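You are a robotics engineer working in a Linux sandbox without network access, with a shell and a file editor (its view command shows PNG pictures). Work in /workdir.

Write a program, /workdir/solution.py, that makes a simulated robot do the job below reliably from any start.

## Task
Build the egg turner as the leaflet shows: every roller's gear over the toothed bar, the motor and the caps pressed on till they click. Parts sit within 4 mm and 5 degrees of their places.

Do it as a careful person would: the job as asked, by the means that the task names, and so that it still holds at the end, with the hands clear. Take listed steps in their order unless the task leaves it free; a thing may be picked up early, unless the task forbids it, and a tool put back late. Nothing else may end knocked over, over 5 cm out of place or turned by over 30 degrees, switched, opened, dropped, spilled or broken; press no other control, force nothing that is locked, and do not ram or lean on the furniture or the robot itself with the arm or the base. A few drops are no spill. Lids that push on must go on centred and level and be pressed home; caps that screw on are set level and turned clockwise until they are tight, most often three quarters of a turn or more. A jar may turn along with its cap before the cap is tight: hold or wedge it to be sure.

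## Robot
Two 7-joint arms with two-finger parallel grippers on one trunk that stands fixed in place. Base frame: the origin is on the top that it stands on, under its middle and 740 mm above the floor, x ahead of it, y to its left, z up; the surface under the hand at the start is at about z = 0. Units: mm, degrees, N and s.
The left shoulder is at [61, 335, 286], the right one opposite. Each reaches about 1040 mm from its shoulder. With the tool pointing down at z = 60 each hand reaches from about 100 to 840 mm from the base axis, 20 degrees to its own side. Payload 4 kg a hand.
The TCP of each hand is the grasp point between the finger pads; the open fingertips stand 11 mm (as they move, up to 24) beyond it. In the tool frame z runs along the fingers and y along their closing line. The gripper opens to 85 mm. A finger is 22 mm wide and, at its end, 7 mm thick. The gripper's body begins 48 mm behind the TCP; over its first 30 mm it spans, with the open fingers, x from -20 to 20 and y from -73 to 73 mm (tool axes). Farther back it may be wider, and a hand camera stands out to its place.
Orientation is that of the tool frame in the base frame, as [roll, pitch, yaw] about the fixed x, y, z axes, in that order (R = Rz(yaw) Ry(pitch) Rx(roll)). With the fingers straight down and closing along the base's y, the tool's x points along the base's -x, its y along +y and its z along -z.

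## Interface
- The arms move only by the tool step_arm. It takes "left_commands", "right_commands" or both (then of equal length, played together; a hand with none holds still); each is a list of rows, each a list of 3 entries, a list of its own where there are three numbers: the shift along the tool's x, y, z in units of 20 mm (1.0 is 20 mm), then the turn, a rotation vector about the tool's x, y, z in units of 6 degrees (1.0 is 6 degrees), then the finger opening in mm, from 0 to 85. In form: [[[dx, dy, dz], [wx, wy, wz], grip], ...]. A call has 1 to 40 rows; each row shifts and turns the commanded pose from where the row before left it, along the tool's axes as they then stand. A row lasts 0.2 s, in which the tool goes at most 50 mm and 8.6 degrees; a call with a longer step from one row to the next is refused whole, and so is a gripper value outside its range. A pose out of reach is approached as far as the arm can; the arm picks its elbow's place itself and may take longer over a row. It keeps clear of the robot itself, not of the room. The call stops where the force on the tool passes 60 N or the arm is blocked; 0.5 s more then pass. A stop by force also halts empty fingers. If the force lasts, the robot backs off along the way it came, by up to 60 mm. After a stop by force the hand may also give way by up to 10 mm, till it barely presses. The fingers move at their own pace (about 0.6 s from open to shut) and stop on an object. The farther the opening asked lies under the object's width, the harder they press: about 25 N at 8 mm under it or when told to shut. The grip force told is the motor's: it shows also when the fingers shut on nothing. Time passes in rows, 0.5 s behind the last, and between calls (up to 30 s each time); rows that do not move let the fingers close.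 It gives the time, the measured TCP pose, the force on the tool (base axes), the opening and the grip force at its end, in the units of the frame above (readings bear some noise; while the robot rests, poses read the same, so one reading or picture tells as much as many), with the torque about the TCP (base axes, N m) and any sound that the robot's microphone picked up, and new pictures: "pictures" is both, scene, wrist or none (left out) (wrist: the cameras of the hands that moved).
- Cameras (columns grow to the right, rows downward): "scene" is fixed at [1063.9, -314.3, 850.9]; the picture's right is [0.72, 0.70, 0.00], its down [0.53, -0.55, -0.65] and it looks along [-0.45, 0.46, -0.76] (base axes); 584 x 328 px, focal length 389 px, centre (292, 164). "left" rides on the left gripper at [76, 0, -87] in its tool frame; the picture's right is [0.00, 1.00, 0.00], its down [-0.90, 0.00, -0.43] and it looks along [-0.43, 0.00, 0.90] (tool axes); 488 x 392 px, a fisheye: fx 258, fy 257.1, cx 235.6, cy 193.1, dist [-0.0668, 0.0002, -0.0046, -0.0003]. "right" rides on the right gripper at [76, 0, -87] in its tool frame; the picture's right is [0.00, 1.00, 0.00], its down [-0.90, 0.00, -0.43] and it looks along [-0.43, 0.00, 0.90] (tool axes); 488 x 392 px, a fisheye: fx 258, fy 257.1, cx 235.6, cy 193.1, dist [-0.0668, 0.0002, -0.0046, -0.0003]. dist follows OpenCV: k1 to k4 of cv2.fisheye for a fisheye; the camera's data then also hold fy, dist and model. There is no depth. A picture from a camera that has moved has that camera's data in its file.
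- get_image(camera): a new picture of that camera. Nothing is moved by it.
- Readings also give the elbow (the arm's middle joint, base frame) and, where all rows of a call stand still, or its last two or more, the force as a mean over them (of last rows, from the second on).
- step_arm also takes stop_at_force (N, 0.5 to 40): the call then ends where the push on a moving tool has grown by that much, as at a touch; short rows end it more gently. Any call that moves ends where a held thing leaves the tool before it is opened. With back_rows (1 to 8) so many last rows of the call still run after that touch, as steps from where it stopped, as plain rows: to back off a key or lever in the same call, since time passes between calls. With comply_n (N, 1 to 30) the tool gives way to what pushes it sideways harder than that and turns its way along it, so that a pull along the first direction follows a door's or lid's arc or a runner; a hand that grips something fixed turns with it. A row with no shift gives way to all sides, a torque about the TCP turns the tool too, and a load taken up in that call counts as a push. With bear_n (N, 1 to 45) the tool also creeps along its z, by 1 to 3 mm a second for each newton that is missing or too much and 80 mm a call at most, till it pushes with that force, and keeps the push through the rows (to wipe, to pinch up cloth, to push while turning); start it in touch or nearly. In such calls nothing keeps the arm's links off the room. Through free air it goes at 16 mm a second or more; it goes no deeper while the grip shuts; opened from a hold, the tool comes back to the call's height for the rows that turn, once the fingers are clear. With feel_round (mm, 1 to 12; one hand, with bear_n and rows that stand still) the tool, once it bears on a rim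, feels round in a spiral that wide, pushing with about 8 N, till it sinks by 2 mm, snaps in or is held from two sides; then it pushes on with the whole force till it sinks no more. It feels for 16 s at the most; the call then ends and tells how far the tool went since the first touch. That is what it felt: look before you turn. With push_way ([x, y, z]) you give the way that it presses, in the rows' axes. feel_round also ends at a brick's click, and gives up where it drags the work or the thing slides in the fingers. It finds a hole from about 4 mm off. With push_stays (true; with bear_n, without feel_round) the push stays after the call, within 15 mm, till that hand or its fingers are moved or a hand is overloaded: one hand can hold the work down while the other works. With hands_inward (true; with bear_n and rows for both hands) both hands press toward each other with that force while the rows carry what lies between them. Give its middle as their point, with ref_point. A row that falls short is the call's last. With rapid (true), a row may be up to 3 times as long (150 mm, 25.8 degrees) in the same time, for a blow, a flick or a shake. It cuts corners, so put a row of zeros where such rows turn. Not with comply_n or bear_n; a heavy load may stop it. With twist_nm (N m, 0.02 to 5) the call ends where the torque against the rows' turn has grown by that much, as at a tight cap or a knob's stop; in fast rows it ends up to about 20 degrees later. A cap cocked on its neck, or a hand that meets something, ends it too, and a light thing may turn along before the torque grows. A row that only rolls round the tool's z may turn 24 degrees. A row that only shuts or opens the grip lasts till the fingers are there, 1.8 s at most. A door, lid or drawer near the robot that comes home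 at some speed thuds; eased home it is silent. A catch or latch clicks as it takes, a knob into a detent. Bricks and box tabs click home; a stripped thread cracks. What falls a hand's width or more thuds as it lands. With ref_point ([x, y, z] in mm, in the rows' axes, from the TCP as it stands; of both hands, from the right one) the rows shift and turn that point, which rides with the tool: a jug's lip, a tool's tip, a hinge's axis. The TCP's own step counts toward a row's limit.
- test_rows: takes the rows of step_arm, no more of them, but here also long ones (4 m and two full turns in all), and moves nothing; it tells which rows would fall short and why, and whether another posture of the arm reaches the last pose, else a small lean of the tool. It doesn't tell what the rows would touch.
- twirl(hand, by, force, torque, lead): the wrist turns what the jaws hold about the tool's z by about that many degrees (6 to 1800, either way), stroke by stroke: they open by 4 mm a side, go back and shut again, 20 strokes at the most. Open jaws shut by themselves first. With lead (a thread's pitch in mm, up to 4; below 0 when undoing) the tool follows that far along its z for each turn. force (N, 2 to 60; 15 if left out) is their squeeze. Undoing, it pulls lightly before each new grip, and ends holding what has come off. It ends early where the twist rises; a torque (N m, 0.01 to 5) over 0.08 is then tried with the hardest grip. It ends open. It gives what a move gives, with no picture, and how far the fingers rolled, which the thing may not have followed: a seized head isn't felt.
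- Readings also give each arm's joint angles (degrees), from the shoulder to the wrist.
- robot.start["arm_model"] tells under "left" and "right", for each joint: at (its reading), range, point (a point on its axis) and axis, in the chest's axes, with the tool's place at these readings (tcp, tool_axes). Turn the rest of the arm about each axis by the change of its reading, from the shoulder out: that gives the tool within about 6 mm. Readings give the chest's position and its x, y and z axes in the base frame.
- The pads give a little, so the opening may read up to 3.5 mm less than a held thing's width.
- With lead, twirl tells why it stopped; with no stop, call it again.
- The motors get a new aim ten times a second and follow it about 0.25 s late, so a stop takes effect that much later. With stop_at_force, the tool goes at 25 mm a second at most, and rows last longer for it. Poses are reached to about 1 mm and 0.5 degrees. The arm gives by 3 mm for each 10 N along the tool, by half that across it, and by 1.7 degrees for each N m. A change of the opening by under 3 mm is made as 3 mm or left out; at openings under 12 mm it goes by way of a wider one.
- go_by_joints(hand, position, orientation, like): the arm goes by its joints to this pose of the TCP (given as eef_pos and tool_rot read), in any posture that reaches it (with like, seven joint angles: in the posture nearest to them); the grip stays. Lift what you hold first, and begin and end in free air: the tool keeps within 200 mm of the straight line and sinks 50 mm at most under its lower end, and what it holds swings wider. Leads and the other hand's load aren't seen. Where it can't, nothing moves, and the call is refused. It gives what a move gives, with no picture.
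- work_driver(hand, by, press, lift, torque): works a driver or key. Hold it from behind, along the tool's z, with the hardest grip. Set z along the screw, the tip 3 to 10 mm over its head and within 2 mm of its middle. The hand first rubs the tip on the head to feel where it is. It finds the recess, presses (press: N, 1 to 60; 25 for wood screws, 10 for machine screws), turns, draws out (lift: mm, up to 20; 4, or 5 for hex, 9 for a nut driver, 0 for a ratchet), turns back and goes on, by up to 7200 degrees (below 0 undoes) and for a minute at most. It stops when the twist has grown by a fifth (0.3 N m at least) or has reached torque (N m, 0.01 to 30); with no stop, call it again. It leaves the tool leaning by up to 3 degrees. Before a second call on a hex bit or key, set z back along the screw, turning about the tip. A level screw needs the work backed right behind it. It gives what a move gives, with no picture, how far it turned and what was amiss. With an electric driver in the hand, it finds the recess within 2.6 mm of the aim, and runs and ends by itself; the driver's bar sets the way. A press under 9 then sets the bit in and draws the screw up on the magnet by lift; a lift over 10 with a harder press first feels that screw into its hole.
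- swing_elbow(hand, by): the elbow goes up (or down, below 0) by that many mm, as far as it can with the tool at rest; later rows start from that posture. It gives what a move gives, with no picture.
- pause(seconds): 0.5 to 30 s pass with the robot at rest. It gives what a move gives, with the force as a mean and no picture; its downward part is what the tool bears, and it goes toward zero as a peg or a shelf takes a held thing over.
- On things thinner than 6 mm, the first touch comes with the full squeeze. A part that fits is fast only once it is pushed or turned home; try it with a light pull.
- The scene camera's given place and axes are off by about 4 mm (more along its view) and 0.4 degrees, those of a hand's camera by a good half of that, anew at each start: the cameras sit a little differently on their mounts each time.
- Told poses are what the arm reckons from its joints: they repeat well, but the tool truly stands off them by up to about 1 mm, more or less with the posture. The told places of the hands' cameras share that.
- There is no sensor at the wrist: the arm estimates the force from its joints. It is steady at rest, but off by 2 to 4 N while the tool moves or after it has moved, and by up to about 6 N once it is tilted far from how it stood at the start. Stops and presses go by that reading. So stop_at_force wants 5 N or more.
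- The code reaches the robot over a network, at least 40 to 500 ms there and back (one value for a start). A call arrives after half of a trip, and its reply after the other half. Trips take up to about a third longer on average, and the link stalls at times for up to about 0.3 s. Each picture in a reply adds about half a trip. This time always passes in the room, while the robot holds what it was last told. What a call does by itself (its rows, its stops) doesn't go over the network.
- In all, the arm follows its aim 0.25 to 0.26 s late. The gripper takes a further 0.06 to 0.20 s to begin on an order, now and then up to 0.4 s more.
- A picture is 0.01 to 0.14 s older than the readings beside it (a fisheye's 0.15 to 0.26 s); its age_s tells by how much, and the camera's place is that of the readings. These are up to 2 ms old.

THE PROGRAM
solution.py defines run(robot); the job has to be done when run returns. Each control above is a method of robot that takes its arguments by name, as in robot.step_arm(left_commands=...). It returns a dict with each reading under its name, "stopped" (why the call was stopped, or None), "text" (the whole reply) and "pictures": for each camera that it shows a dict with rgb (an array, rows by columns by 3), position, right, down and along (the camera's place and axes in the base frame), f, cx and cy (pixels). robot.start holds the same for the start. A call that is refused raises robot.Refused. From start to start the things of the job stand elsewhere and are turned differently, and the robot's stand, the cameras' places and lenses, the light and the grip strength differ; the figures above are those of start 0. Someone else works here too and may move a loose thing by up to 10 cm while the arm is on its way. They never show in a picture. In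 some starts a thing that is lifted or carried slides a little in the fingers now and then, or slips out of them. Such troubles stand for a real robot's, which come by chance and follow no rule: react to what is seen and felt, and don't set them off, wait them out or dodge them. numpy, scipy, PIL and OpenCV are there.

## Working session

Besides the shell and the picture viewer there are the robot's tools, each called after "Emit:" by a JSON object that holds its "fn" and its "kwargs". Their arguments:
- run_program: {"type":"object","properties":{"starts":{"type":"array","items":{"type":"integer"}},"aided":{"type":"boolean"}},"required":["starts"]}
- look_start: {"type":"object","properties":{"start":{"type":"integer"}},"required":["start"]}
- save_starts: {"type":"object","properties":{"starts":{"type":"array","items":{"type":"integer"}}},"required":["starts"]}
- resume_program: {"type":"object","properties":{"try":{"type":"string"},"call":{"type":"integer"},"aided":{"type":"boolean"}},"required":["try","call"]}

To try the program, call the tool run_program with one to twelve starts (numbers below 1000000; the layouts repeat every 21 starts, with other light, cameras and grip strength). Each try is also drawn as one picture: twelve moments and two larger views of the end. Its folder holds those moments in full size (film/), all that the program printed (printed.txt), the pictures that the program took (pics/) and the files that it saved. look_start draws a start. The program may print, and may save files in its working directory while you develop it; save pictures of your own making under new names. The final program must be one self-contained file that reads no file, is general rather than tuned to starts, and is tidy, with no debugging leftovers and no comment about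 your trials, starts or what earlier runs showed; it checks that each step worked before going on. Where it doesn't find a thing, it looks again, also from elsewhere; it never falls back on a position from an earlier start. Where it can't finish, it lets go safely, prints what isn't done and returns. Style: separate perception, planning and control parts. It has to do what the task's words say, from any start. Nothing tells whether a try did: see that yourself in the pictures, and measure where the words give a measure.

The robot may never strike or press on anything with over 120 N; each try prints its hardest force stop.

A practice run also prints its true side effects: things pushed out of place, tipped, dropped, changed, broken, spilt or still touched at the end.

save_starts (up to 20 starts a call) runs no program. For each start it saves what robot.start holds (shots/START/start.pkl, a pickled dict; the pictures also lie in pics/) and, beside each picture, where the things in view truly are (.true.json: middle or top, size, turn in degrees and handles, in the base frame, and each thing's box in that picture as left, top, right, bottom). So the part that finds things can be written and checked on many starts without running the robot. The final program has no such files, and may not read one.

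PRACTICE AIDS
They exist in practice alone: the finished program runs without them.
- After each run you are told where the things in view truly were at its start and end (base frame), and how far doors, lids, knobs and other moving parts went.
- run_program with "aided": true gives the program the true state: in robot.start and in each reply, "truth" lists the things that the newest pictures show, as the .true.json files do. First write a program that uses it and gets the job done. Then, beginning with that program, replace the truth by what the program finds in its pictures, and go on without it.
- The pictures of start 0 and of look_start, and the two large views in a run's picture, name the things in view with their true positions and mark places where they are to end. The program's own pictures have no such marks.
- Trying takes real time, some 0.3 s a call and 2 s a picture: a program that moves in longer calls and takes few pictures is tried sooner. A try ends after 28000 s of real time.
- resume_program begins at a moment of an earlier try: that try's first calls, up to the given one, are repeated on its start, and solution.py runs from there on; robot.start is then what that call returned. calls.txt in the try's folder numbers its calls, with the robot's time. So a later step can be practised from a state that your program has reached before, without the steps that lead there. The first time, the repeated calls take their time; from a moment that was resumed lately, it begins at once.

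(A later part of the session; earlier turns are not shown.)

```bash
cd /workdir; ls; cat mk.sh; wc -l src/*.py; cat src/00_head.py src/10_shapes.py
```

```text
dev
mk.sh
pics
runs
shots
solution.py
src
src_bak1
start0
v
#!/bin/bash
cd /workdir
if [ "$1" = final ]; then cat src/*.py | grep -v "^ *note(" > solution.py; else cat src/*.py dev/hook.py $2 > solution.py; fi
python -m pyflakes solution.py 2>/dev/null | head; python -c "import ast;ast.parse(open('/workdir/solution.py').read())"
   81 src/00_head.py
  201 src/10_shapes.py
  231 src/20_see.py
  154 src/25_find.py
  298 src/28_world.py
  355 src/30_plan.py
  137 src/40_control.py
  437 src/50_job.py
 1894 total
"""Build the egg turner of the leaflet with two arms and their hand cameras.

Parts of the program: the kit's shapes, perception (finding and fitting those shapes in
pictures), planning (grasps, free places, routes), control (the arms) and the job itself.
Lengths are in mm and angles in degrees. A pose is a 4 x 4 matrix in the base frame.
"""
import contextlib
import dataclasses
import functools
import itertools

import cv2
import numpy as np
from scipy.ndimage import map_coordinates
from scipy.spatial import ConvexHull
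from scipy.spatial.transform import Rotation


# ======================================================================================
# Poses
# ======================================================================================

def pose_of(axes, place):
    pose = np.eye(4)
    pose[:3, :3], pose[:3, 3] = axes, place
    return pose


def shift(x=0.0, y=0.0, z=0.0):
    return pose_of(np.eye(3), (x, y, z))


def turn(axis, angle):
    return pose_of(Rotation.from_euler(axis, angle, degrees=True).as_matrix(), (0, 0, 0))


def flat(x, y, z, yaw=0.0):
    return shift(x, y, z) @ turn("z", yaw)


def nudge(six):
    """The pose made of a shift and a rotation vector."""
    return pose_of(Rotation.from_rotvec(np.radians(six[3:6])).as_matrix(), six[:3])


def six_of(pose):
    return np.r_[pose[:3, 3], np.degrees(Rotation.from_matrix(pose[:3, :3]).as_rotvec())]


def inverse(pose):
    return pose_of(pose[:3, :3].T, -pose[:3, :3].T @ pose[:3, 3])


def apply(pose, points):
    return np.asarray(points, float) @ pose[:3, :3].T + pose[:3, 3]


def yaw_of(pose):
    """The heading of a pose's x axis, read off its y axis so that a lean doesn't matter."""
    upright = 1.0 if pose[2, 2] > 0 else -1.0
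    return float(np.degrees(np.arctan2(-upright * pose[0, 1], upright * pose[1, 1])))


def tilt_of(pose):
    return float(np.degrees(np.arccos(np.clip(pose[2, 2], -1, 1))))


def wrap(angle, period=360.0):
    return (angle + period / 2) % period - period / 2


def apart(a, b):
    """The level distance between two poses."""
    return float(np.hypot(*(a[:2, 3] - b[:2, 3])))


def hand_pose(place, yaw, lean=0.0):
    """Fingers down, the camera's side toward yaw; a lean swings the fingers toward that side."""
    return flat(*place, yaw) @ turn("x", 180) @ turn("y", lean)


# ======================================================================================
# Shapes
# ======================================================================================

def box(xs, ys, zs):
    return np.array(list(itertools.product(xs, ys, zs)), float)


def lathe(profile, at=(0, 0, 0), axis=2, sides=20):
    """The corners of a round solid, from (radius, height) pairs along one axis."""
    angles = (np.arange(sides) + 0.5) * 2 * np.pi / sides
    grow = 2 / (1 + np.cos(np.pi / sides))
    corners = [(grow * r * np.cos(a), grow * r * np.sin(a), h) for r, h in profile for a in angles]
    return np.roll(corners, (axis + 1) % 3, axis=1) + np.asarray(at, float)


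def merlons(ends, gaps, gap, across, top, chamfer):
    """The pieces of a wall along x that stand between chamfered gaps."""
    pieces = []
    for start, end in zip([ends[0]] + [g + gap / 2 for g in gaps],
                          [g - gap / 2 for g in gaps] + [ends[1]]):
        narrow = (start + chamfer * (start != ends[0]), end - chamfer * (end != ends[1]))
        pieces.append(np.vstack([box((start, end), across, (1, top - 3)), box(narrow, across, [top])]))
    return pieces


class Shape:
    """A union of convex solids. The coloured ones give the outline that is sought in pictures."""

    def __init__(self, coloured, others=(), spacing=2.5, ends_only=False):
        self.solids = list(coloured) + list(others)
        self.coloured = len(coloured)
        self.corners = np.vstack(self.solids)
        self.low, self.high = self.corners.min(0), self.corners.max(0)
        hulls = [ConvexHull(solid) for solid in self.solids]
        faces = [np.unique(np.round(hull.equations, 5), axis=0) for hull in hulls]
        self.planes = np.vstack(faces)
        self.firsts = np.cumsum([0] + [len(f) for f in faces[:-1]])
        samples = [sample for hull in hulls[:self.coloured] for sample in self._edge_samples(hull, spacing)
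                   if not ends_only or abs(sample[1][0]) < 0.5]
        self.points, self.tangents, self.normals = (np.array(c) for c in zip(*samples))
        edges = np.array([point for hull in hulls for point, _, _ in self._edge_samples(hull, spacing)])
        self.skin = edges[self.distance(edges) > -0.1]

    @staticmethod
    def _edge_samples(hull, spacing):
        normals = hull.equations[:, :3]
        for face, (corners, neighbours) in enumerate(zip(hull.simplices, hull.neighbors)):
            for k, other in enumerate(neighbours):
                if other > face and normals[face] @ normals[other] < 0.9999:
                    a, b = hull.points[np.delete(corners, k)]
                    length = np.linalg.norm(b - a)
                    count = max(1, int(length / spacing))
                    for share in (np.arange(count) + 0.5) / count:
                        yield a + (b - a) * share, (b - a) / length, (normals[face], normals[other])

    def distance(self, points):
        """About how far each point lies outside the shape; below zero inside it."""
        heights = points @ self.planes[:, :3].T + self.planes[:, 3]
        return np.maximum.reduceat(heights, self.firsts, axis=1).min(1)

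    def cast(self, pose, eye, rays, coloured_only=False):
        """How far along each ray the shape is met when it stands at pose; inf for a miss."""
        eye, rays = apply(inverse(pose), eye), rays @ pose[:3, :3] + 1e-9
        near, far = np.sort([(self.low - eye) / rays, (self.high - eye) / rays], axis=0)
        close = np.nonzero((near.max(1) < far.min(1)) & (far.min(1) > 0))[0]
        depth = np.full(len(rays), np.inf)
        for batch in np.array_split(close, 1 + len(close) // 4000) if len(close) else ():
            slope = rays[batch] @ self.planes[:, :3].T + 1e-12
            reach = -(self.planes[:, :3] @ eye + self.planes[:, 3]) / slope
            enter = np.maximum.reduceat(np.where(slope < 0, reach, -np.inf), self.firsts, axis=1)
            leave = np.minimum.reduceat(np.where(slope > 0, reach, np.inf), self.firsts, axis=1)
            hits = np.where((enter < leave) & (enter > 0), enter, np.inf)
            depth[batch] = hits[:, :self.coloured if coloured_only else None].min(1)
        return depth


# The frame's x runs toward the motor's platform and its y toward the rear wall.
FLOOR, WALL_TOP, PIN_TOP = 3.0, 33.0, 51.0
NOTCHES = (-90, -54, -18, 18, 54, 90)
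SLOTS = (-30, 20)
PINS = tuple(itertools.product((-117, 117), (-82, 82)))
MOTOR_X, BAR_Y, BAR_PIN_X, MOTOR_TOP = 155.0, 68.0, 129.7, 30.0
SCREWS = ((13.5, 17.5, MOTOR_TOP), (-13.5, -17.5, MOTOR_TOP))
BOARD_THICKNESS = 9.2


def pin(x, y, foot, top, radius=3.0):
    return lathe([(radius, foot), (radius, top - 2), (radius - 1.2, top)], (x, y, 0), sides=12)


def frame_shape():
    solids = [box((-130, 190), (-90, 90), (0, FLOOR)), box((-130, -122), (44, 74), (0, 18)),
              box((-120, 184.5), (58.5, 61.5), (1, 7)), box((130, 184.5), (74, 77), (1, 7)),
              pin(MOTOR_X, 0, 1, 10, 5)]
    for side in (-1, 1):
        long_wall, end_wall = (74 * side, 90 * side), (122 * side, 130 * side)
        solids += [box((-130, 130), long_wall, (0, 20.3)), box(end_wall, (-54, 44), (0, 43)),
                   box((141.5, 168.5), (27 * side, 29 * side), (1, 7))]
        solids += merlons((-130, 130), NOTCHES, 6.6, long_wall, WALL_TOP, 3)
        solids += [piece[:, (1, 0, 2)] for piece in merlons((-54, 44), SLOTS, 5, end_wall, 53, 2)]
    return Shape(solids + [pin(x, y, 20, PIN_TOP) for x, y in PINS])


def wooden_rests():
    """The racks on the board that carries the kit; the board's top is at z = 0."""
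    rests = [box((-157, 157), (y - 5, y + 5), (-1, 18)) for y in (-394, -234)]
    for side in (-1, 1):
        rests += [box((76 * side, 84 * side), (177, 330), (-1, 10)),
                  box((76 * side, 84 * side), (336, 416), (-1, 12)),
                  box((110 + 18 * side, 110 + 26 * side), (106, 136), (-1, 8))]
    return rests


def bar_layers():
    """The toothed bar with the tower at its end, and the tower's top, which is lit differently."""
    rack, tower = box((-138.5, 138.5), (-5.5, 5.5), (0, 7)), box((114.5, 138.5), (-5.5, 5.5), (1, 30))
    top, bar_pin = box((114.5, 138.5), (-5.5, 5.5), (29.9, 30)), pin(BAR_PIN_X, 0, 30, 43)
    return (Shape([rack, tower], [bar_pin]), "red"), (Shape([top], [bar_pin], 1.0, ends_only=True), "any")


def motor_layers():
    """The motor's rounded lid, its brass shaft and the two dark screws in the lid."""
    def level(inset, z):
        return box((inset - 20, 20 - inset), (inset - 25, 25 - inset), [z])

    lid = np.vstack([level(0.6, MOTOR_TOP - 2.2), level(2.2, MOTOR_TOP - 0.6), level(4.5, MOTOR_TOP)])
    body = np.vstack([level(0, 0), level(0, MOTOR_TOP - 4.5), level(0.7, MOTOR_TOP - 2.2)])
    shaft = pin(0, 0, MOTOR_TOP, 43.3)
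    screws = [lathe([(2.2, 0), (2.2, 0.2)], at, sides=12) for at in SCREWS]
    return ((Shape([lid], [body, shaft]), "any"), (Shape([shaft], spacing=1), "yellow"),
            (Shape(screws, [shaft]), "dark"))


def fingertip(opening):
    """How far the fingertips stand beyond the TCP: they swing on links as they close."""
    link = 57.15
    return 11 + np.sqrt(link ** 2 - (opening / 2 - 5) ** 2) - np.sqrt(link ** 2 - 37.6 ** 2)


@functools.lru_cache(maxsize=None)
def gripper_shape(opening):
    """The hand in its tool frame, at an opening in whole millimetres."""
    tip, inner = fingertip(opening), opening / 2
    solids = [box((-20, 20), (-45, 45), (-80, -51)), lathe([(46, -230), (46, -85), (36, -70)], sides=12)]
    for side in (-1, 1):
        solids += [box((-11, 11), (side * inner, side * (inner + 7.5)), (tip - 37, tip)),
                   box((-8, 8), (side * inner, side * (inner + 13.5)), (tip - 44, tip - 5)),
                   np.vstack([box((-14, 14), (side * inner, side * (inner + 15)), [tip - 37]),
                              box((-14, 14), [side * (inner + 32)], [tip - 45]),
                              box((-20, 20), (side * 5, side * 70), (-84, -68))])]
    return Shape(solids + [box((50, 100), (-22, 22), (-130, -98))], spacing=5)


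@dataclasses.dataclass(frozen=True, eq=False)
class Kind:
    """What is known of one sort of thing."""
    name: str
    layers: tuple               # (shape, colour) pairs; the first shape is the whole thing
    height: float = 0.0         # of its origin over the board, where the kit offers it
    hues: tuple = None
    contrast: float = 15.0      # the least step in its colour that counts as an edge
    tolerance: float = 0.8      # how many pixels an edge may lie off its outline
    reversible: bool = False    # whether half a turn about the upright leaves it the same

    @property
    def shape(self):
        return self.layers[0][0]

    @property
    def colour(self):
        return self.layers[0][1]


TABLE_SHAPE = Shape([box((0, 1200), (-1000, 1000), (-50, 0))], spacing=500)
RESTS = Shape(wooden_rests(), spacing=10)
BOARD = Kind("board", ((Shape([box((-160, 160), (-430, 430), (-BOARD_THICKNESS, 0))], spacing=8), "dark"),),
             reversible=True)
FRAME = Kind("frame", ((frame_shape(), "white"),))
BAR = Kind("toothed bar", bar_layers(), height=10, hues=(-20, 14))
ROLLER = Kind("roller",
              ((Shape([lathe([(11, -72.5), (11, 62)], axis=0)],
                      [lathe([(12.3, 62), (12.3, 72.5)], axis=0),
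                       lathe([(2.25, -88), (2.25, 88)], axis=0, sides=8)]), "yellow"),), height=17, hues=(38, 68))
KEEPER = Kind("keeper strip", ((Shape([box((-130, 130), (-8, 8), (-4, 4))], spacing=2), "blue"),),
              height=14, hues=(195, 245), contrast=10, reversible=True)
DRIVE_ARM = Kind("drive arm", ((Shape([box((-43, 43), (-9, 9), (-4.3, 4.3))], spacing=1.5), "orange"),),
                 height=12.5, hues=(13, 36), reversible=True)
DIVIDER = Kind("lane divider",
               ((Shape([box((-130, 130), (-2, 2), (-6.5, 14.5)), box((-120.5, 120.5), (-2, 2), (-14.5, 0))],
                       spacing=2), "green"),), height=14.5, hues=(105, 175), contrast=8, reversible=True)
CAP = Kind("cap", ((Shape([lathe([(7.6, -7.5), (8.5, 4), (8.5, 6.5), (7.5, 7.5)], sides=32)], spacing=1.5),
                    "soot"),), height=7.5, contrast=6, reversible=True)
MOTOR = Kind("motor", motor_layers(), contrast=10, tolerance=1.2, reversible=True)
OPEN_PADS = Kind("finger pads",
                 ((Shape([box((-11.1, 8.4), (42.8 * side, 51.1 * side), (-25, 11)) for side in (-1, 1)],
                         [box(xs, (inner * side, 70 * side), zs) for side in (-1, 1)
                          for xs, inner, zs in (((-14, 14), 42, (-50, -16)), ((-8, 12), 46, (-30, 4)))],
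                         spacing=1), "any"),), contrast=40)
```

```bash
cd /workdir; cat src/20_see.py src/25_find.py
```

```text
# ======================================================================================
# Perception: pictures, and fitting a shape's outline to them
# ======================================================================================

TONE_OFFSET = 14.0              # with it added, an sRGB value grows in proportion with a change of exposure


def exposure_gain(picture):
    """The gain that brings a dim camera's pictures up to the usual brightness."""
    light = np.percentile(np.mean(picture["rgb"], axis=-1), 95)
    return float(np.clip((200 + TONE_OFFSET) / (light + TONE_OFFSET), 1, 6))


def tint(name, rgb, even=False):
    """A picture that is bright where the named colour is; even takes the shading out of it."""
    red, green, blue = np.moveaxis(rgb, -1, 0)
    if name == "white":
        return np.minimum(np.minimum(red, green), blue)
    if name == "dark":
        return -(red + green + blue) / 3
    if name == "soot":
        return -rgb.max(-1) - np.maximum(red - blue, 0)
    if name == "any":
        return rgb
    value = {"yellow": (red + green) / 2 - blue, "red": red - green, "orange": red - blue,
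             "blue": blue - red, "green": green - red}[name]
    return value * 200 / (rgb.max(-1) + 40) if even else value


class View:
    """One picture of a hand's fisheye camera, with the pose that the hand had."""

    def __init__(self, picture, hand, mount, opening, gain):
        self.rgb = (np.asarray(picture["rgb"], np.float32)[..., :3] + TONE_OFFSET) * gain - TONE_OFFSET
        self.focal = np.array([picture["f"], picture.get("fy", picture["f"])])
        self.centre = np.array([picture["cx"], picture["cy"]])
        self.dist = np.asarray(picture.get("dist", np.zeros(4)), float)
        self.hand, self.mount = hand, mount
        self.gripper = gripper_shape(int(np.clip(round(opening), 0, 85)))
        self._tints = {}

    @property
    def camera(self):
        return self.hand @ self.mount

    @property
    def eye(self):
        return self.camera[:3, 3]

    def tint(self, name, even=False):
        if (name, even) not in self._tints:
            self._tints[name, even] = np.atleast_3d(tint(name, self.rgb, even))
        return self._tints[name, even]

    def _stretch(self, angle):
        return np.polyval(np.r_[self.dist[::-1], 1.0], angle * angle)

    def project(self, points, camera=None):
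        local = apply(inverse(self.camera if camera is None else camera), points)
        radius = np.linalg.norm(local[..., :2], axis=-1) + 1e-9
        angle = np.minimum(np.arctan2(radius, local[..., 2]), 1.45)
        return self.centre + self.focal * local[..., :2] * (angle * self._stretch(angle) / radius)[..., None]

    def rays(self, pixels):
        offset = (np.asarray(pixels, float) - self.centre) / self.focal
        radius = np.linalg.norm(offset, axis=-1) + 1e-9
        angle = radius
        for _ in range(8):
            angle = np.minimum(radius / self._stretch(angle), 1.45)
        local = np.concatenate([offset * (np.sin(angle) / radius)[..., None], np.cos(angle)[..., None]], -1)
        return local @ self.camera[:3, :3].T

    def inside(self, pixels, margin=4):
        size = np.array(self.rgb.shape[1::-1])
        return ((pixels >= margin) & (pixels < size - margin)).all(-1) & (
            np.linalg.norm(pixels - self.centre, axis=-1) < 0.9 * self.focal[0])

    def nearest(self, rays, scene):
        """How far each ray gets before the hand or a thing of the scene stops it (None: nothing does)."""
        if scene is None:
            return np.full(len(rays), np.inf)
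        depth = self.gripper.cast(self.hand, self.eye, rays)
        for shape, pose in scene:
            depth = np.minimum(depth, shape.cast(pose, self.eye, rays))
        return depth

    def shows(self, points, scene=(), slack=1.0):
        sight = points - self.eye
        distance = np.linalg.norm(sight, axis=-1)
        seen = self.inside(self.project(points))
        seen[seen] = self.nearest((sight / distance[:, None])[seen], scene) > distance[seen] - slack
        return seen

    def sample(self, image, pixels):
        places = [pixels[..., 1], pixels[..., 0]]
        return np.stack([map_coordinates(image[..., c], places, order=1, mode="nearest")
                         for c in range(image.shape[2])], -1)


def outline(view, shape, pose, scene, clearing=2.5):
    """Which edge points of a shape the view shows on its outline, with their pixels and outward normals."""
    facing = np.einsum("nkj,nj->nk", shape.normals, apply(inverse(pose), view.eye) - shape.points) > 0
    rim = np.nonzero(facing[:, 0] != facing[:, 1])[0]
    points = apply(pose, shape.points[rim])
    pixels = view.project(points)
    along, outward = (view.project(points + 0.1 * d @ pose[:3, :3].T) - pixels
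                      for d in (shape.tangents[rim], shape.normals[rim].sum(1)))
    length = np.linalg.norm(along, axis=1)
    normals = along[:, ::-1] * (1, -1) / (length[:, None] + 1e-12)
    normals *= np.sign((normals * outward).sum(1))[:, None]
    keep = view.inside(pixels) & (length > 0.015)
    rim, points, pixels, normals = rim[keep], points[keep], pixels[keep], normals[keep]
    distance = np.linalg.norm(points - view.eye, axis=1)
    keep = np.ones(len(rim), bool)
    for offset in (0.3, clearing, -0.3, -clearing):
        rays = view.rays(pixels[keep] + offset * normals[keep])
        own, other = shape.cast(pose, view.eye, rays, coloured_only=offset > 0), view.nearest(rays, scene)
        if offset > 0:
            keep[keep] = (other > distance[keep] - 2) & (own >= other)
        else:
            keep[keep] = (other > np.minimum(own, distance[keep]) - 2) & (own > distance[keep] - 2 + 10 * offset)
    return rim[keep], pixels[keep], normals[keep]


def find_edges(view, image, pixels, normals, reach):
    """Along each normal: how far off the strongest edge lies, and how strong it is."""
    steps = np.arange(-reach - 1, reach + 1.01, 0.25)
    line = pixels[:, None] + normals[:, None] * steps[:, None]
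    across = normals[:, None, ::-1] * (1, -1)
    profile = np.mean([view.sample(image, line + k * across) for k in (-1, 0, 1)], axis=0)
    fall = profile[:, :-6] - profile[:, 6:]
    fall = fall[..., 0] if image.shape[2] == 1 else np.linalg.norm(fall, axis=2)
    best, rows = fall[:, 1:-1].argmax(1) + 1, np.arange(len(pixels))
    before, peak, after = (fall[rows, best + k] for k in (-1, 0, 1))
    offset = steps[3:-3][best] + 0.25 * np.clip((after - before) / (4 * peak - 2 * (before + after) + 1e-9), -1, 1)
    return offset, np.where((peak >= before) & (peak >= after), peak, 0.0)


@dataclasses.dataclass
class Marks:
    points: np.ndarray          # on a shape's outline, in its own coordinates
    edges: np.ndarray           # the pixels of the edges next to them
    normals: np.ndarray
    found: np.ndarray           # whether that edge is strong enough to count
    across: np.ndarray          # whether the outline runs across the shape's length there


def edge_marks(view, kind, pose, scene, reach):
    marks = []
    for shape, colour in kind.layers:
        rim, pixels, normals = outline(view, shape, pose, scene)
        offset, strength = find_edges(view, view.tint(colour, even=reach > 2), pixels, normals, reach)
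        marks.append((shape.points[rim], pixels + normals * offset[:, None], normals,
                      strength > kind.contrast, np.abs(shape.tangents[rim, 0]) < 0.5))
    return Marks(*(np.concatenate(column) for column in zip(*marks)))


def edge_misses(view, marks, pose, mount):
    misses = ((marks.edges - view.project(apply(pose, marks.points), view.hand @ mount)) * marks.normals).sum(1)
    return misses[marks.found]


def adjust(misses, state, slack, reach, trust=1.0):
    """One robust least-squares step toward the state that makes the misses small."""
    miss = misses(state)
    slope = np.column_stack([(miss - misses(state + step)) / 0.01 for step in 0.01 * np.eye(len(state))])
    change = np.zeros(len(state))
    for scale in np.geomspace(reach, max(0.4, reach / 5), 6):
        weight = trust / (1 + ((miss - slope @ change) / scale) ** 2)
        normal = slope.T @ (slope * weight[:, None]) + np.diag(slack ** -2.0)
        change = np.linalg.solve(normal, slope.T @ (weight * miss) - state / slack ** 2)
    return state + change


@dataclasses.dataclass
class Fit:
    pose: np.ndarray
    seen: int = 0               # how many outline points were expected in the pictures
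    support: float = 0.0        # the share of them that the pictures bear out
    ends: float = 0.0           # that share among the points at the shape's ends

    @property
    def score(self):
        return (self.support + 0.3 * self.ends) * min(1.0, self.seen / 20)


def fit_outline(views, kind, guess, slack, scene=(), reaches=(8, 5, 3, 2, 1.5), flanks=1.0):
    """Move a shape till its outline lies on the edges in the views.

    slack tells how far the guess may be off: three shifts and three turns in the shape's axes.
    flanks is the weight of a point on the shape's long sides against one on its ends.
    The state's last entry is the blur's share: how much wider than its shape a thing looks.
    """
    slack, state = np.r_[slack, 0.3], np.zeros(7)
    for reach in reaches:
        marks = [edge_marks(view, kind, guess @ nudge(state), scene, reach) for view in views]
        found, across = np.concatenate([m.found for m in marks]), np.concatenate([m.across for m in marks])
        if found.sum() < 8:
            return Fit(guess @ nudge(state), len(found))

        def misses(x):
            pose = guess @ nudge(x)
            return np.concatenate([edge_misses(v, m, pose, v.mount) for v, m in zip(views, marks)]) - x[6]

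        state = adjust(misses, state, slack, reach, np.where(across, 1.0, flanks)[found])
    miss = np.full(len(found), np.inf)
    miss[found] = np.abs(misses(state))
    ends = np.mean(miss[across] < 1.5 * kind.tolerance) if across.sum() > 1 else 0.5
    return Fit(guess @ nudge(state), len(found), float(np.mean(miss < kind.tolerance)), float(ends))


def fit_mount(views, frame):
    """Fit the camera's seat on its hand, and the frame's pose, to the frame and the open pads."""
    slack = np.array([20, 20, 5, 0.05, 0.05, 10, 0.3, 3, 3, 5, 0.5, 0.5, 0.5, 0.3])
    told, state = views[0].mount, np.zeros(len(slack))
    for reach in (10, 6, 4, 3, 2, 1.5):
        frame_marks = [edge_marks(view, FRAME, frame @ nudge(state), (), reach) for view in views]
        pad_marks = [edge_marks(view, OPEN_PADS, view.hand, None, reach) for view in views]

        def misses(x):
            pose, mount = frame @ nudge(x), told @ nudge(x[7:])
            return np.concatenate(
                [edge_misses(v, m, pose, mount) - x[6] for v, m in zip(views, frame_marks)]
                + [edge_misses(v, m, v.hand, mount) - x[13] for v, m in zip(views, pad_marks)])

        state = adjust(misses, state, slack, reach)
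        for view in views:
            view.mount = told @ nudge(state[7:])
    return told @ nudge(state[7:]), frame @ nudge(state)


# ======================================================================================
# Perception: finding things
# ======================================================================================

WORK_AREA = ((385, 880), (-420, 700))
BOARD_SURROUNDS = (-180, 215)   # along x from the board's middle: from the leaflet to past the table's edge


class TopMap:
    """The views' pixels laid on a level plane: rows run along x and columns along y."""

    def __init__(self, views, z, cell, area=WORK_AREA, hidden=()):
        self.cell, self.z, self.origin = cell, z, np.array([area[0][0], area[1][0]], float)
        x, y = np.meshgrid(*(np.arange(low, high, cell) for low, high in area), indexing="ij")
        points = np.stack([x, y, np.full(x.shape, z)], -1).reshape(-1, 3)
        rgb, best = np.zeros((len(points), 3), np.float32), np.zeros(len(points))
        self.eyes = np.zeros((len(points), 3))
        for view in views:
            sight = points - view.eye
            sharpness = -sight[:, 2] / (sight * sight).sum(1)
            take = np.nonzero(sharpness > best)[0]
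            take = take[view.shows(points[take], hidden, slack=-1000)]
            rgb[take] = view.sample(view.rgb, view.project(points[take]))
            best[take], self.eyes[take] = sharpness[take], view.eye
        self.rgb, self.seen = rgb.reshape(*x.shape, 3), (best > 0).reshape(x.shape)
        self.eyes = self.eyes.reshape(*x.shape, 3)

    def place(self, row, column):
        return np.r_[self.origin + self.cell * np.array([row, column]), self.z]

    def blurred(self, image, radius):
        return cv2.GaussianBlur(image.astype(np.float32), (0, 0), radius / self.cell)

    def moved(self, image, offset):
        """The image as read at an offset (mm) from each cell."""
        move = np.float32([[1, 0, -offset[1] / self.cell], [0, 1, -offset[0] / self.cell]])
        return cv2.warpAffine(image, move, image.shape[::-1], borderMode=cv2.BORDER_REPLICATE)

    def spots(self, image, radius, ring, rank=0):
        """How much a round spot is brighter than its ring, leaving out the rank brightest parts of that."""
        soft = self.blurred(image, radius / 2)
        around = [self.moved(soft, ring * heading(angle)) for angle in range(0, 360, 30)]
        return soft - np.sort(around, axis=0)[-1 - rank]

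    def peaks(self, score, spacing, count):
        """The best places of a score that lie apart, with their cells."""
        score, found = np.where(self.seen, score, -np.inf), []
        rows, columns = np.indices(score.shape)
        while len(found) < count and score.max() > 0:
            cell = np.unravel_index(score.argmax(), score.shape)
            found.append((self.place(*cell), cell))
            score[np.hypot(rows - cell[0], columns - cell[1]) < spacing / self.cell] = -np.inf
        return found


def heading(angle):
    return np.array([np.cos(np.radians(angle)), np.sin(np.radians(angle))])


def hue_within(rgb, hues):
    hue = cv2.cvtColor(np.atleast_3d(rgb).astype(np.float32), cv2.COLOR_RGB2HSV)[..., 0]
    return np.abs(wrap(hue - np.mean(hues))) < (hues[1] - hues[0]) / 2


def rectangle_scores(top, image, length, width, yaws):
    """For each cell: how well a rectangle there stands out from a band around it, and at which yaw."""
    rows, columns = image.shape
    span = int(np.hypot(rows, columns)) + 2
    layers = np.dstack([image * top.seen, top.seen]).astype(np.float32)
    best, best_yaw = np.zeros(image.shape, np.float32), np.zeros(image.shape)
    band = np.clip(width, 6, 12)

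    def total(turned, grow):
        size = [2 * int(round(max(0, side / 2 + grow) / top.cell)) + 1 for side in (width, length)]
        return cv2.boxFilter(turned, -1, size, normalize=False, borderType=cv2.BORDER_CONSTANT), np.prod(size)

    for yaw in yaws:
        matrix = cv2.getRotationMatrix2D((columns / 2, rows / 2), -yaw, 1)
        matrix[:, 2] += (span - columns) / 2, (span - rows) / 2
        turned = cv2.warpAffine(layers, matrix, (span, span))
        inside, cells = total(turned, 0)
        outside = total(turned, band + 2)[0] - total(turned, 2)[0]
        if width > 4 * band:
            core, core_cells = total(turned, -band)
            inside, cells = inside - core, cells - core_cells
        score = inside[..., 0] / (inside[..., 1] + 1) - outside[..., 0] / (outside[..., 1] + 1)
        score *= np.clip(inside[..., 1] / cells, 0, 1) ** (3 if width > 4 * band else 0.5)
        score = cv2.warpAffine(score, matrix, (columns, rows), flags=cv2.WARP_INVERSE_MAP | cv2.INTER_LINEAR)
        best_yaw[score > best], best = yaw, np.maximum(best, score)
    return best, best_yaw


def oblong_guesses(views, kind, board_z, count, area, same):
    """Poses where an oblong thing may lie, from its colour alone."""
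    body = np.vstack(kind.shape.solids[:kind.shape.coloured])
    low, high = body.min(0), body.max(0)
    length, width = (high - low)[:2]
    middle = np.r_[(low + high)[:2] / 2, min(high[2] / 2, 10)]
    top = TopMap(views, board_z + kind.height + middle[2], 4 if width > 50 else 2.5, area, same)
    image = tint(kind.colour, top.rgb, even=True)
    if kind.hues:
        image = np.maximum(image, 0) * hue_within(top.rgb, kind.hues)
    yaws = np.arange(-20, 21, 1.0) if kind is BOARD else np.arange(-90, 90, 2.0 if length > 200 else 3.0)
    score, yaw = rectangle_scores(top, image, length, max(width, 7), yaws)
    guesses = []
    for _ in range(count):
        for place, cell in top.peaks(score, 1, 1):
            centre = flat(*place, yaw[cell])
            guesses.append([centre @ turn("z", flip) @ shift(*-middle)
                            for flip in ((0,) if kind.reversible else (0, 180))])
            cells = np.stack(np.indices(score.shape), -1) * top.cell + top.origin
            local = (cells - place[:2]) @ centre[:2, :2]
            score[(np.abs(local) < (0.8 * length, width / 2 + 12)).all(-1)] = 0
    return guesses


def motor_guesses(views, board_z, count, area, scene):
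    """Poses where a brass spot stands between two dark screws."""
    top = TopMap(views, board_z + MOTOR_TOP, 1.0, area, scene)
    brass = top.spots(tint("yellow", top.rgb), 3.5, 13) * (top.blurred(top.seen, 5) > 0.9)
    brass = cv2.dilate(np.maximum(brass, 0), cv2.getStructuringElement(cv2.MORPH_ELLIPSE, (17, 17)))
    light = top.rgb.mean(-1) + 30
    screw = cv2.dilate(np.maximum(top.spots(-np.log(light), 2, 4.5, rank=4), 0), np.ones((3, 3)))
    yaws = np.arange(-90, 90, 3)
    offsets = [apply(turn("z", yaw), SCREWS[0])[:2] for yaw in yaws]
    pairs = np.array([top.blurred(np.minimum(top.moved(screw, o), top.moved(screw, -o)), 1) for o in offsets])
    return [[flat(*place, yaws[pairs[:, cell[0], cell[1]].argmax()]) @ shift(z=-MOTOR_TOP)]
            for place, cell in top.peaks(brass * (pairs.max(0) + 0.1), 25, count)]


def cap_guesses(views, board_z, count, area, scene):
    """Places of small dark things, sharply edged all round, that belong to no known thing."""
    found = []
    for view in views:
        near = [(max(low, middle - 220), min(high, middle + 220)) for (low, high), middle in zip(area, view.eye)]
        if min(high - low for low, high in near) < 30:
            continue
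        top = TopMap([view], board_z + 7, 1.0, near, scene)
        clear = cv2.erode(top.seen.astype(np.float32), np.ones((7, 7)))
        light = top.blurred(np.log(np.maximum(-tint("soot", top.rgb), 0) + 40), 0.8)
        steps = []
        for angle in np.arange(0, 360, 22.5):
            way = heading(angle)
            rise = (top.moved(light, 1.8 * way) - top.moved(light, -1.8 * way)) * clear
            steps.append(np.max([top.moved(rise, radius * way) for radius in (7.5, 9, 10.5, 12)], axis=0))
        score = np.sort(steps, axis=0)[3:8].mean(0) * clear
        found += [(place, float(score[cell])) for place, cell in top.peaks(top.blurred(score, 1), 15, count)]
    kept = []
    for place, score in sorted(found, key=lambda item: -item[1]):
        if all(np.linalg.norm(place - other) > 15 for other, _ in kept):
            kept.append((place, score))
    return kept[:count]
```

```bash
cd /workdir; cat src/28_world.py
```

```text
# ======================================================================================
# Perception: what is where
# ======================================================================================

SEAT_TOLERANCE = 3.0


@dataclasses.dataclass(eq=False)
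class Thing:
    kind: Kind
    pose: np.ndarray            # in the base frame; once fitted, in the frame's own coordinates
    seat: np.ndarray = None     # the place in the frame that it fills
    disturbed: bool = False     # whether the robot has had it in hand, so that it comes next


class World:
    """The board, the frame, the loose parts and the parts that sit in the frame."""

    def __init__(self):
        self.board = self.frame = None
        self.loose, self.fitted = [], []

    @property
    def level(self):
        """The height of the board's top."""
        return BOARD_THICKNESS if self.frame is None else self.frame[2, 3] - 1.0

    def area(self, place=None, radius=np.inf):
        """The x and y spans in which parts may lie, or their share near a place."""
        spans = np.array(WORK_AREA, float)
        if self.board is not None:
            spans[0] = self.board[0, 3] + np.array(BOARD_SURROUNDS)
        if place is not None:
            spans = np.clip(np.add.outer(place[:2], (-radius, radius)), spans[:, :1], spans[:, 1:])
        return spans

    def spare(self, kind):
        return [thing for thing in self.loose if thing.kind is kind]

    def in_frame(self, kind):
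        return [thing for thing in self.fitted if thing.kind is kind]

    def fit(self, thing, seat):
        self.loose.remove(thing)
        self.fitted.append(thing)
        thing.pose = thing.seat = seat

    def unfit(self, thing, pose):
        self.fitted.remove(thing)
        self.loose.append(thing)
        thing.pose, thing.seat = pose, None

    def scene(self, without=None, kind=None):
        """The shapes and poses of what stands on the board, or of one kind of it."""
        things = [(t, t.pose) for t in self.loose] + [(t, self.frame @ t.pose) for t in self.fitted]
        scene = [(t.kind.shape, pose) for t, pose in things if t is not without and kind in (None, t.kind)]
        if kind is None and self.frame is not None and without is not FRAME:
            scene.append((FRAME.shape, self.frame))
        if kind is None and self.board is not None:
            scene.append((RESTS, self.board))
        return scene

    def obstacles(self, without=None):
        table = (TABLE_SHAPE, shift(z=self.level - BOARD_THICKNESS))
        return self.scene(without) + [(BOARD.shape, self.board), table]

    def ground(self, places, without=None):
        """The height of whatever lies at these (x, y) places."""
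        obstacles, down = self.obstacles(without), np.array([[0.0, 0.0, -1.0]])
        return np.array([200 - min(shape.cast(pose, np.r_[place[:2], 200], down)[0] for shape, pose in obstacles)
                         for place in places])


def brightness(views, pose, points):
    """The mean brightness that the views show at some points of a thing; nan if none shows them."""
    points, seen = apply(pose, points), []
    for view in views:
        seen += list(view.sample(view.rgb, view.project(points[view.shows(points)])).mean(-1))
    return np.mean(seen) if seen else np.nan


def gear_first(views, pose):
    """Of a roller's two ways round, the one whose gear looks the darker."""
    other = pose @ flat(-10.5, 0, 0, 180)
    gear = [(x, y, 11.5) for x in (65, 67, 69) for y in (-4, 0, 4)]
    return other if brightness(views, other, gear) < brightness(views, pose, gear) else pose


def closed_end_first(views, pose):
    """Of a lying cap's two ways round, the one that has the groove under its head."""
    def groove(candidate):
        angles = np.radians(np.arange(-40, 41, 10))
        rings = [[(-8.2 * np.cos(a), 8.2 * np.sin(a), z) for a in angles] for z in (1.3, 3.3, 5.0)]
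        before, middle, head = (np.log(brightness(views, candidate, ring) + 10) for ring in rings)
        return before + head - 2 * middle

    other = pose @ turn("x", 180)
    return other if groove(other) > groove(pose) else pose


def hole_up(views, pose):
    """Whether a standing cap shows its hole."""
    rings = [[(*(radius * heading(a)), 7.5) for a in range(0, 360, 30)] for radius in (1.5, 5.5)]
    return brightness(views, pose, rings[0]) < 0.6 * brightness(views, pose, rings[1])


def resting(world, kind, pose, eye, without):
    """The pose moved along the line of sight to where it would lie on what is below it."""
    length = kind.shape.high[0] if kind not in (CAP, MOTOR) else 0.0
    along = np.linspace(-length, length, 27 if length else 1)
    lowest = -apply(pose_of(pose[:3, :3], (0, 0, 0)), kind.shape.corners)[:, 2].min()
    sight, pitch = (pose[:3, 3] - eye) / (pose[2, 3] - eye[2]), 0.0
    for _ in range(2):
        ground = world.ground(apply(pose, np.outer(along, (1, 0, 0))), without)
        pitches = np.linspace(-20, 20, 81) if length else np.zeros(1)
        heights = (ground + np.outer(np.tan(np.radians(pitches)), along)).max(1) + 1e-3 * np.abs(pitches)
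        pitch = pitches[heights.argmin()]
        pose = shift(*(sight * (heights.min() + lowest - pose[2, 3]))) @ pose
    return pose @ turn("y", pitch)


def best_of(fits):
    return max(fits, key=lambda fit: fit.score)


def fit_cap(views, world, place, without=None):
    """Fit a cap near a place: standing, upside down or lying, on each level that it may rest on there."""
    scene, eye, fits = world.scene(without), views[-1].eye, []
    sight = (place - eye) / (place[2] - eye[2])
    ring = [place[:2] + radius * heading(angle) for radius in (3, 8) for angle in range(0, 360, 60)]
    grounds = np.sort(world.ground(ring, without))
    for ground in grounds[np.diff(grounds, prepend=-np.inf) > 3]:
        upright, flat_out = (place + sight * (ground + rise - place[2]) for rise in (CAP.height, 8.3))
        standing = fit_outline(views, CAP, flat(*upright), (5, 5, 1, 0.01, 0.01, 0.01), scene, (5, 3, 2, 1.5))
        fits.append(dataclasses.replace(standing, support=standing.support + 0.05))
        fits += [fit_outline(views, CAP, flat(*flat_out, yaw) @ turn("y", 90), (1, 5, 5, 15, 0.01, 0.01),
                             scene, (5, 3, 2, 1.5)) for yaw in range(0, 180, 30)]
    fit = max(fits, key=lambda fit: fit.support * min(1.0, fit.seen / 20))
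    if tilt_of(fit.pose) > 45:
        return dataclasses.replace(fit, pose=closed_end_first(views, fit.pose))
    return dataclasses.replace(fit, pose=fit.pose @ turn("y", 180 * hole_up(views, fit.pose)))


def fit_loose(views, world, kind, guesses, without=None, tilting=3.0):
    """The best fit of a loose part, begun from each guess."""
    if kind is CAP:
        return best_of([fit_cap(views, world, guess[:3, 3], without) for guess in guesses])
    slack = (6, 6, 2, 8, 8, 8) if kind is MOTOR else (10, 10, 4, 0.1, tilting, 5)
    reaches = (5, 4, 3, 2, 1.5) if kind is MOTOR else (8, 5, 3, 2, 1.5)
    scene = world.scene(without)
    fit = best_of([fit_outline(views, kind, guess, slack, scene, reaches) for guess in guesses])
    if tilt_of(fit.pose) < 6:
        level = flat(*fit.pose[:3, 3], yaw_of(fit.pose))
        level = fit_outline(views, kind, level, (3, 3, 3, 0.01, 0.01, 3), scene, (3, 2, 1.5))
        fit = level if level.support > fit.support - 0.06 else fit
    return dataclasses.replace(fit, pose=gear_first(views, fit.pose)) if kind is ROLLER else fit


def convincing(fit):
    return fit.support > 0.55 and fit.seen >= 20


def certain(fit):
    return convincing(fit) and fit.support > 0.7 and fit.ends >= 0.4


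def search(views, world, kind, count, area, without=None):
    """Fits of up to count parts of a kind that aren't yet known, the best first."""
    scene, fits, found = world.scene(without), [], []
    if kind is CAP:
        groups = [[flat(*place)] for place, _ in cap_guesses(views, world.level, count + 3, area, scene)]
    elif kind is MOTOR:
        groups = [[pose @ turn("z", yaw) for yaw in (0, 45, 90, 135)]
                  for pose, in motor_guesses(views, world.level, 3, area, scene)]
    else:
        groups = oblong_guesses(views, kind, world.level, count + 1, area, world.scene(without, kind))
    for guesses in groups:
        eye = min((view.eye for view in views), key=lambda e: np.linalg.norm(e - guesses[0][:3, 3]))
        near = [view for view in views if np.linalg.norm((view.eye - guesses[0][:3, 3])[:2]) < 0.9 * view.eye[2]]
        fit = fit_loose(near or views, world, kind, guesses, without, tilting=0.3)
        if fit.support < 0.75 and kind is not CAP:
            lowered = [resting(world, kind, guess, eye, without) for guess in guesses]
            fit = best_of([fit, fit_loose(near or views, world, kind, lowered, without)])
        fits.append(fit)
    for fit in sorted(filter(convincing, fits), key=lambda fit: -fit.score):
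        others = [pose for _, pose in world.scene(without, kind)] + [other.pose for other in found]
        if all(np.linalg.norm(fit.pose[:3, 3] - pose[:3, 3]) > 12 for pose in others):
            found.append(fit)
    return found[:count]


def refind(views, world, thing):
    """A loose part's fit where it was last seen, or near there; None if the views don't show it."""
    fit = fit_loose(views, world, thing.kind, [thing.pose], thing)
    if certain(fit):
        return fit
    area = world.area(thing.pose[:3, 3], 130 + thing.kind.shape.high[0])
    fit = best_of([fit] + search(views, world, thing.kind, 1, area, thing))
    return fit if convincing(fit) else None


def confirm(views, last, world, thing):
    """A part's pose from all the views, if the last of them still shows it there; else None."""
    slack = (2, 2, 1, 0.01, 0.01, 0.01 if thing.kind is CAP else 1)
    scene = world.scene(thing)
    if fit_outline([last], thing.kind, thing.pose, slack, scene, (4, 2, 1.5)).score < 0.55:
        return None
    return fit_outline(views + [last], thing.kind, thing.pose, slack, scene, (3, 2, 1.5)).pose


def fallen(world, thing):
    """Where a part that has left the hand may have come to lie."""
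    pose = flat(*thing.pose[:3, 3], yaw_of(thing.pose))
    return resting(world, thing.kind, pose, pose[:3, 3] + (0, 0, 100), thing)


def fit_seated(views, world, thing):
    """The fit of a part that should sit in the frame, but may have stayed high at one end or at both."""
    slack = (1, 1, 1.5, 0.01, 0.01, 0.01) if thing.kind is CAP else (2, 1, 2, 0.01, 1, 0.5)
    return fit_outline(views, thing.kind, world.frame @ thing.pose, slack, world.scene(thing), (5, 3, 2, 1.5))


def fit_slider(views, world, thing):
    """The fit of a part that can only have slid along its length."""
    guesses = [world.frame @ thing.pose @ shift(x=x) for x in (0, -5, 5)]
    return best_of([fit_outline(views, thing.kind, guess, (4, 0.5, 0.3, 0.01, 0.01, 0.2), world.scene(thing),
                                (4, 2, 1.5)) for guess in guesses])


def sits(world, thing, fit):
    """Whether a fit shows a part in its seat."""
    shifts = end_shifts(thing.kind, fit.pose, world.frame @ thing.seat)
    return convincing(fit) and max(np.hypot(*shifts.T[:2]).max(), np.abs(shifts[:, 2]).max()) < SEAT_TOLERANCE


def slid_along(world, thing, fit):
    """A fitted part's pose in the frame, with the shift along the frame that a fit shows."""
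    return shift(x=(inverse(world.frame) @ fit.pose)[0, 3] - thing.seat[0, 3]) @ thing.seat


def end_shifts(kind, pose, seat):
    ends = [(x, 0, 0) for x in (kind.shape.low[0], kind.shape.high[0])]
    return apply(pose, ends) - apply(seat, ends)


def offset(kind, pose, seat):
    """How far the worse end of a part is from where it belongs."""
    return float(np.linalg.norm(end_shifts(kind, pose, seat), axis=1).max())


def overhang(kind, pose, seat):
    """How far the higher end of a part is over its seat."""
    return float(end_shifts(kind, pose, seat)[:, 2].max())


def find_base(views, world, kind):
    """The pose of the frame or of the board, or None."""
    last = world.frame if kind is FRAME else world.board
    guesses = [] if last is None else [last]
    guesses += oblong_guesses(views, kind, world.level, 1, WORK_AREA, ())[0]
    slack = (15, 15, 3 if kind is FRAME else 0.01, 0.01, 0.01, 5)
    fits = []
    for guess in guesses:
        fitted = [(thing.kind.shape, guess @ thing.pose) for thing in world.fitted]
        fits.append(fit_outline(views, kind, guess, slack, fitted if kind is FRAME else world.scene(),
                                (12, 8, 5, 3, 2, 1.5)))
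    return best_of(fits).pose if convincing(best_of(fits)) else None


def track_frame(views, world, held):
    """The frame's fit near where it stood."""
    return fit_outline(views, FRAME, world.frame, (3, 3, 0.3, 0.01, 0.01, 1.5), world.scene(FRAME) + held,
                       (6, 4, 2, 1.5))


def fit_held(view, kind, expected, scene):
    """How a part sits between the pads, and whether it has slid there: they leave it free in their plane.

    How wide a long part looks depends on what is behind it, so its ends have the say.
    """
    sideways, upright = (int(np.argmax(np.abs(expected[row, :3]))) for row in (1, 2))
    slack = np.array([1.2, 1.2, 1.2, 0.2, 0.2, 0.2])
    slack[upright], slack[sideways], slack[3 + sideways] = 0.8, 0.3, 0.8
    flanks, pitching = (1.0, 1.0) if kind in (CAP, MOTOR) else (0.1, 3.0)
    if kind is CAP:
        kind = dataclasses.replace(kind, layers=((kind.shape, "any"),), contrast=15)
    kind = dataclasses.replace(kind, tolerance=1.2)
    fit, slid = fit_outline([view], kind, view.hand @ expected, slack, scene, (6, 4, 3, 2, 1.5), flanks), False
    if fit.support < 0.8 or fit.ends < 0.6:
        slack[:3], slack[sideways], slack[3 + sideways] = 3.0, 0.3, pitching
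        pitches = (0,) if fit.support > 0.6 else (0, -8, 8, -20, 20)
        slides = [shift(z=20) @ turn("y", pitch) @ shift(x, 0, z - 20) @ expected
                  for pitch in pitches for x, z in ((0, 0), (0, 5), (-7, 0), (7, 0))]
        wide = best_of([fit_outline([view], kind, view.hand @ pose, slack, scene, flanks=flanks) for pose in slides])
        if wide.score > fit.score + 0.15:
            fit, slid = wide, True
    return dataclasses.replace(fit, pose=inverse(view.hand) @ fit.pose), slid
```

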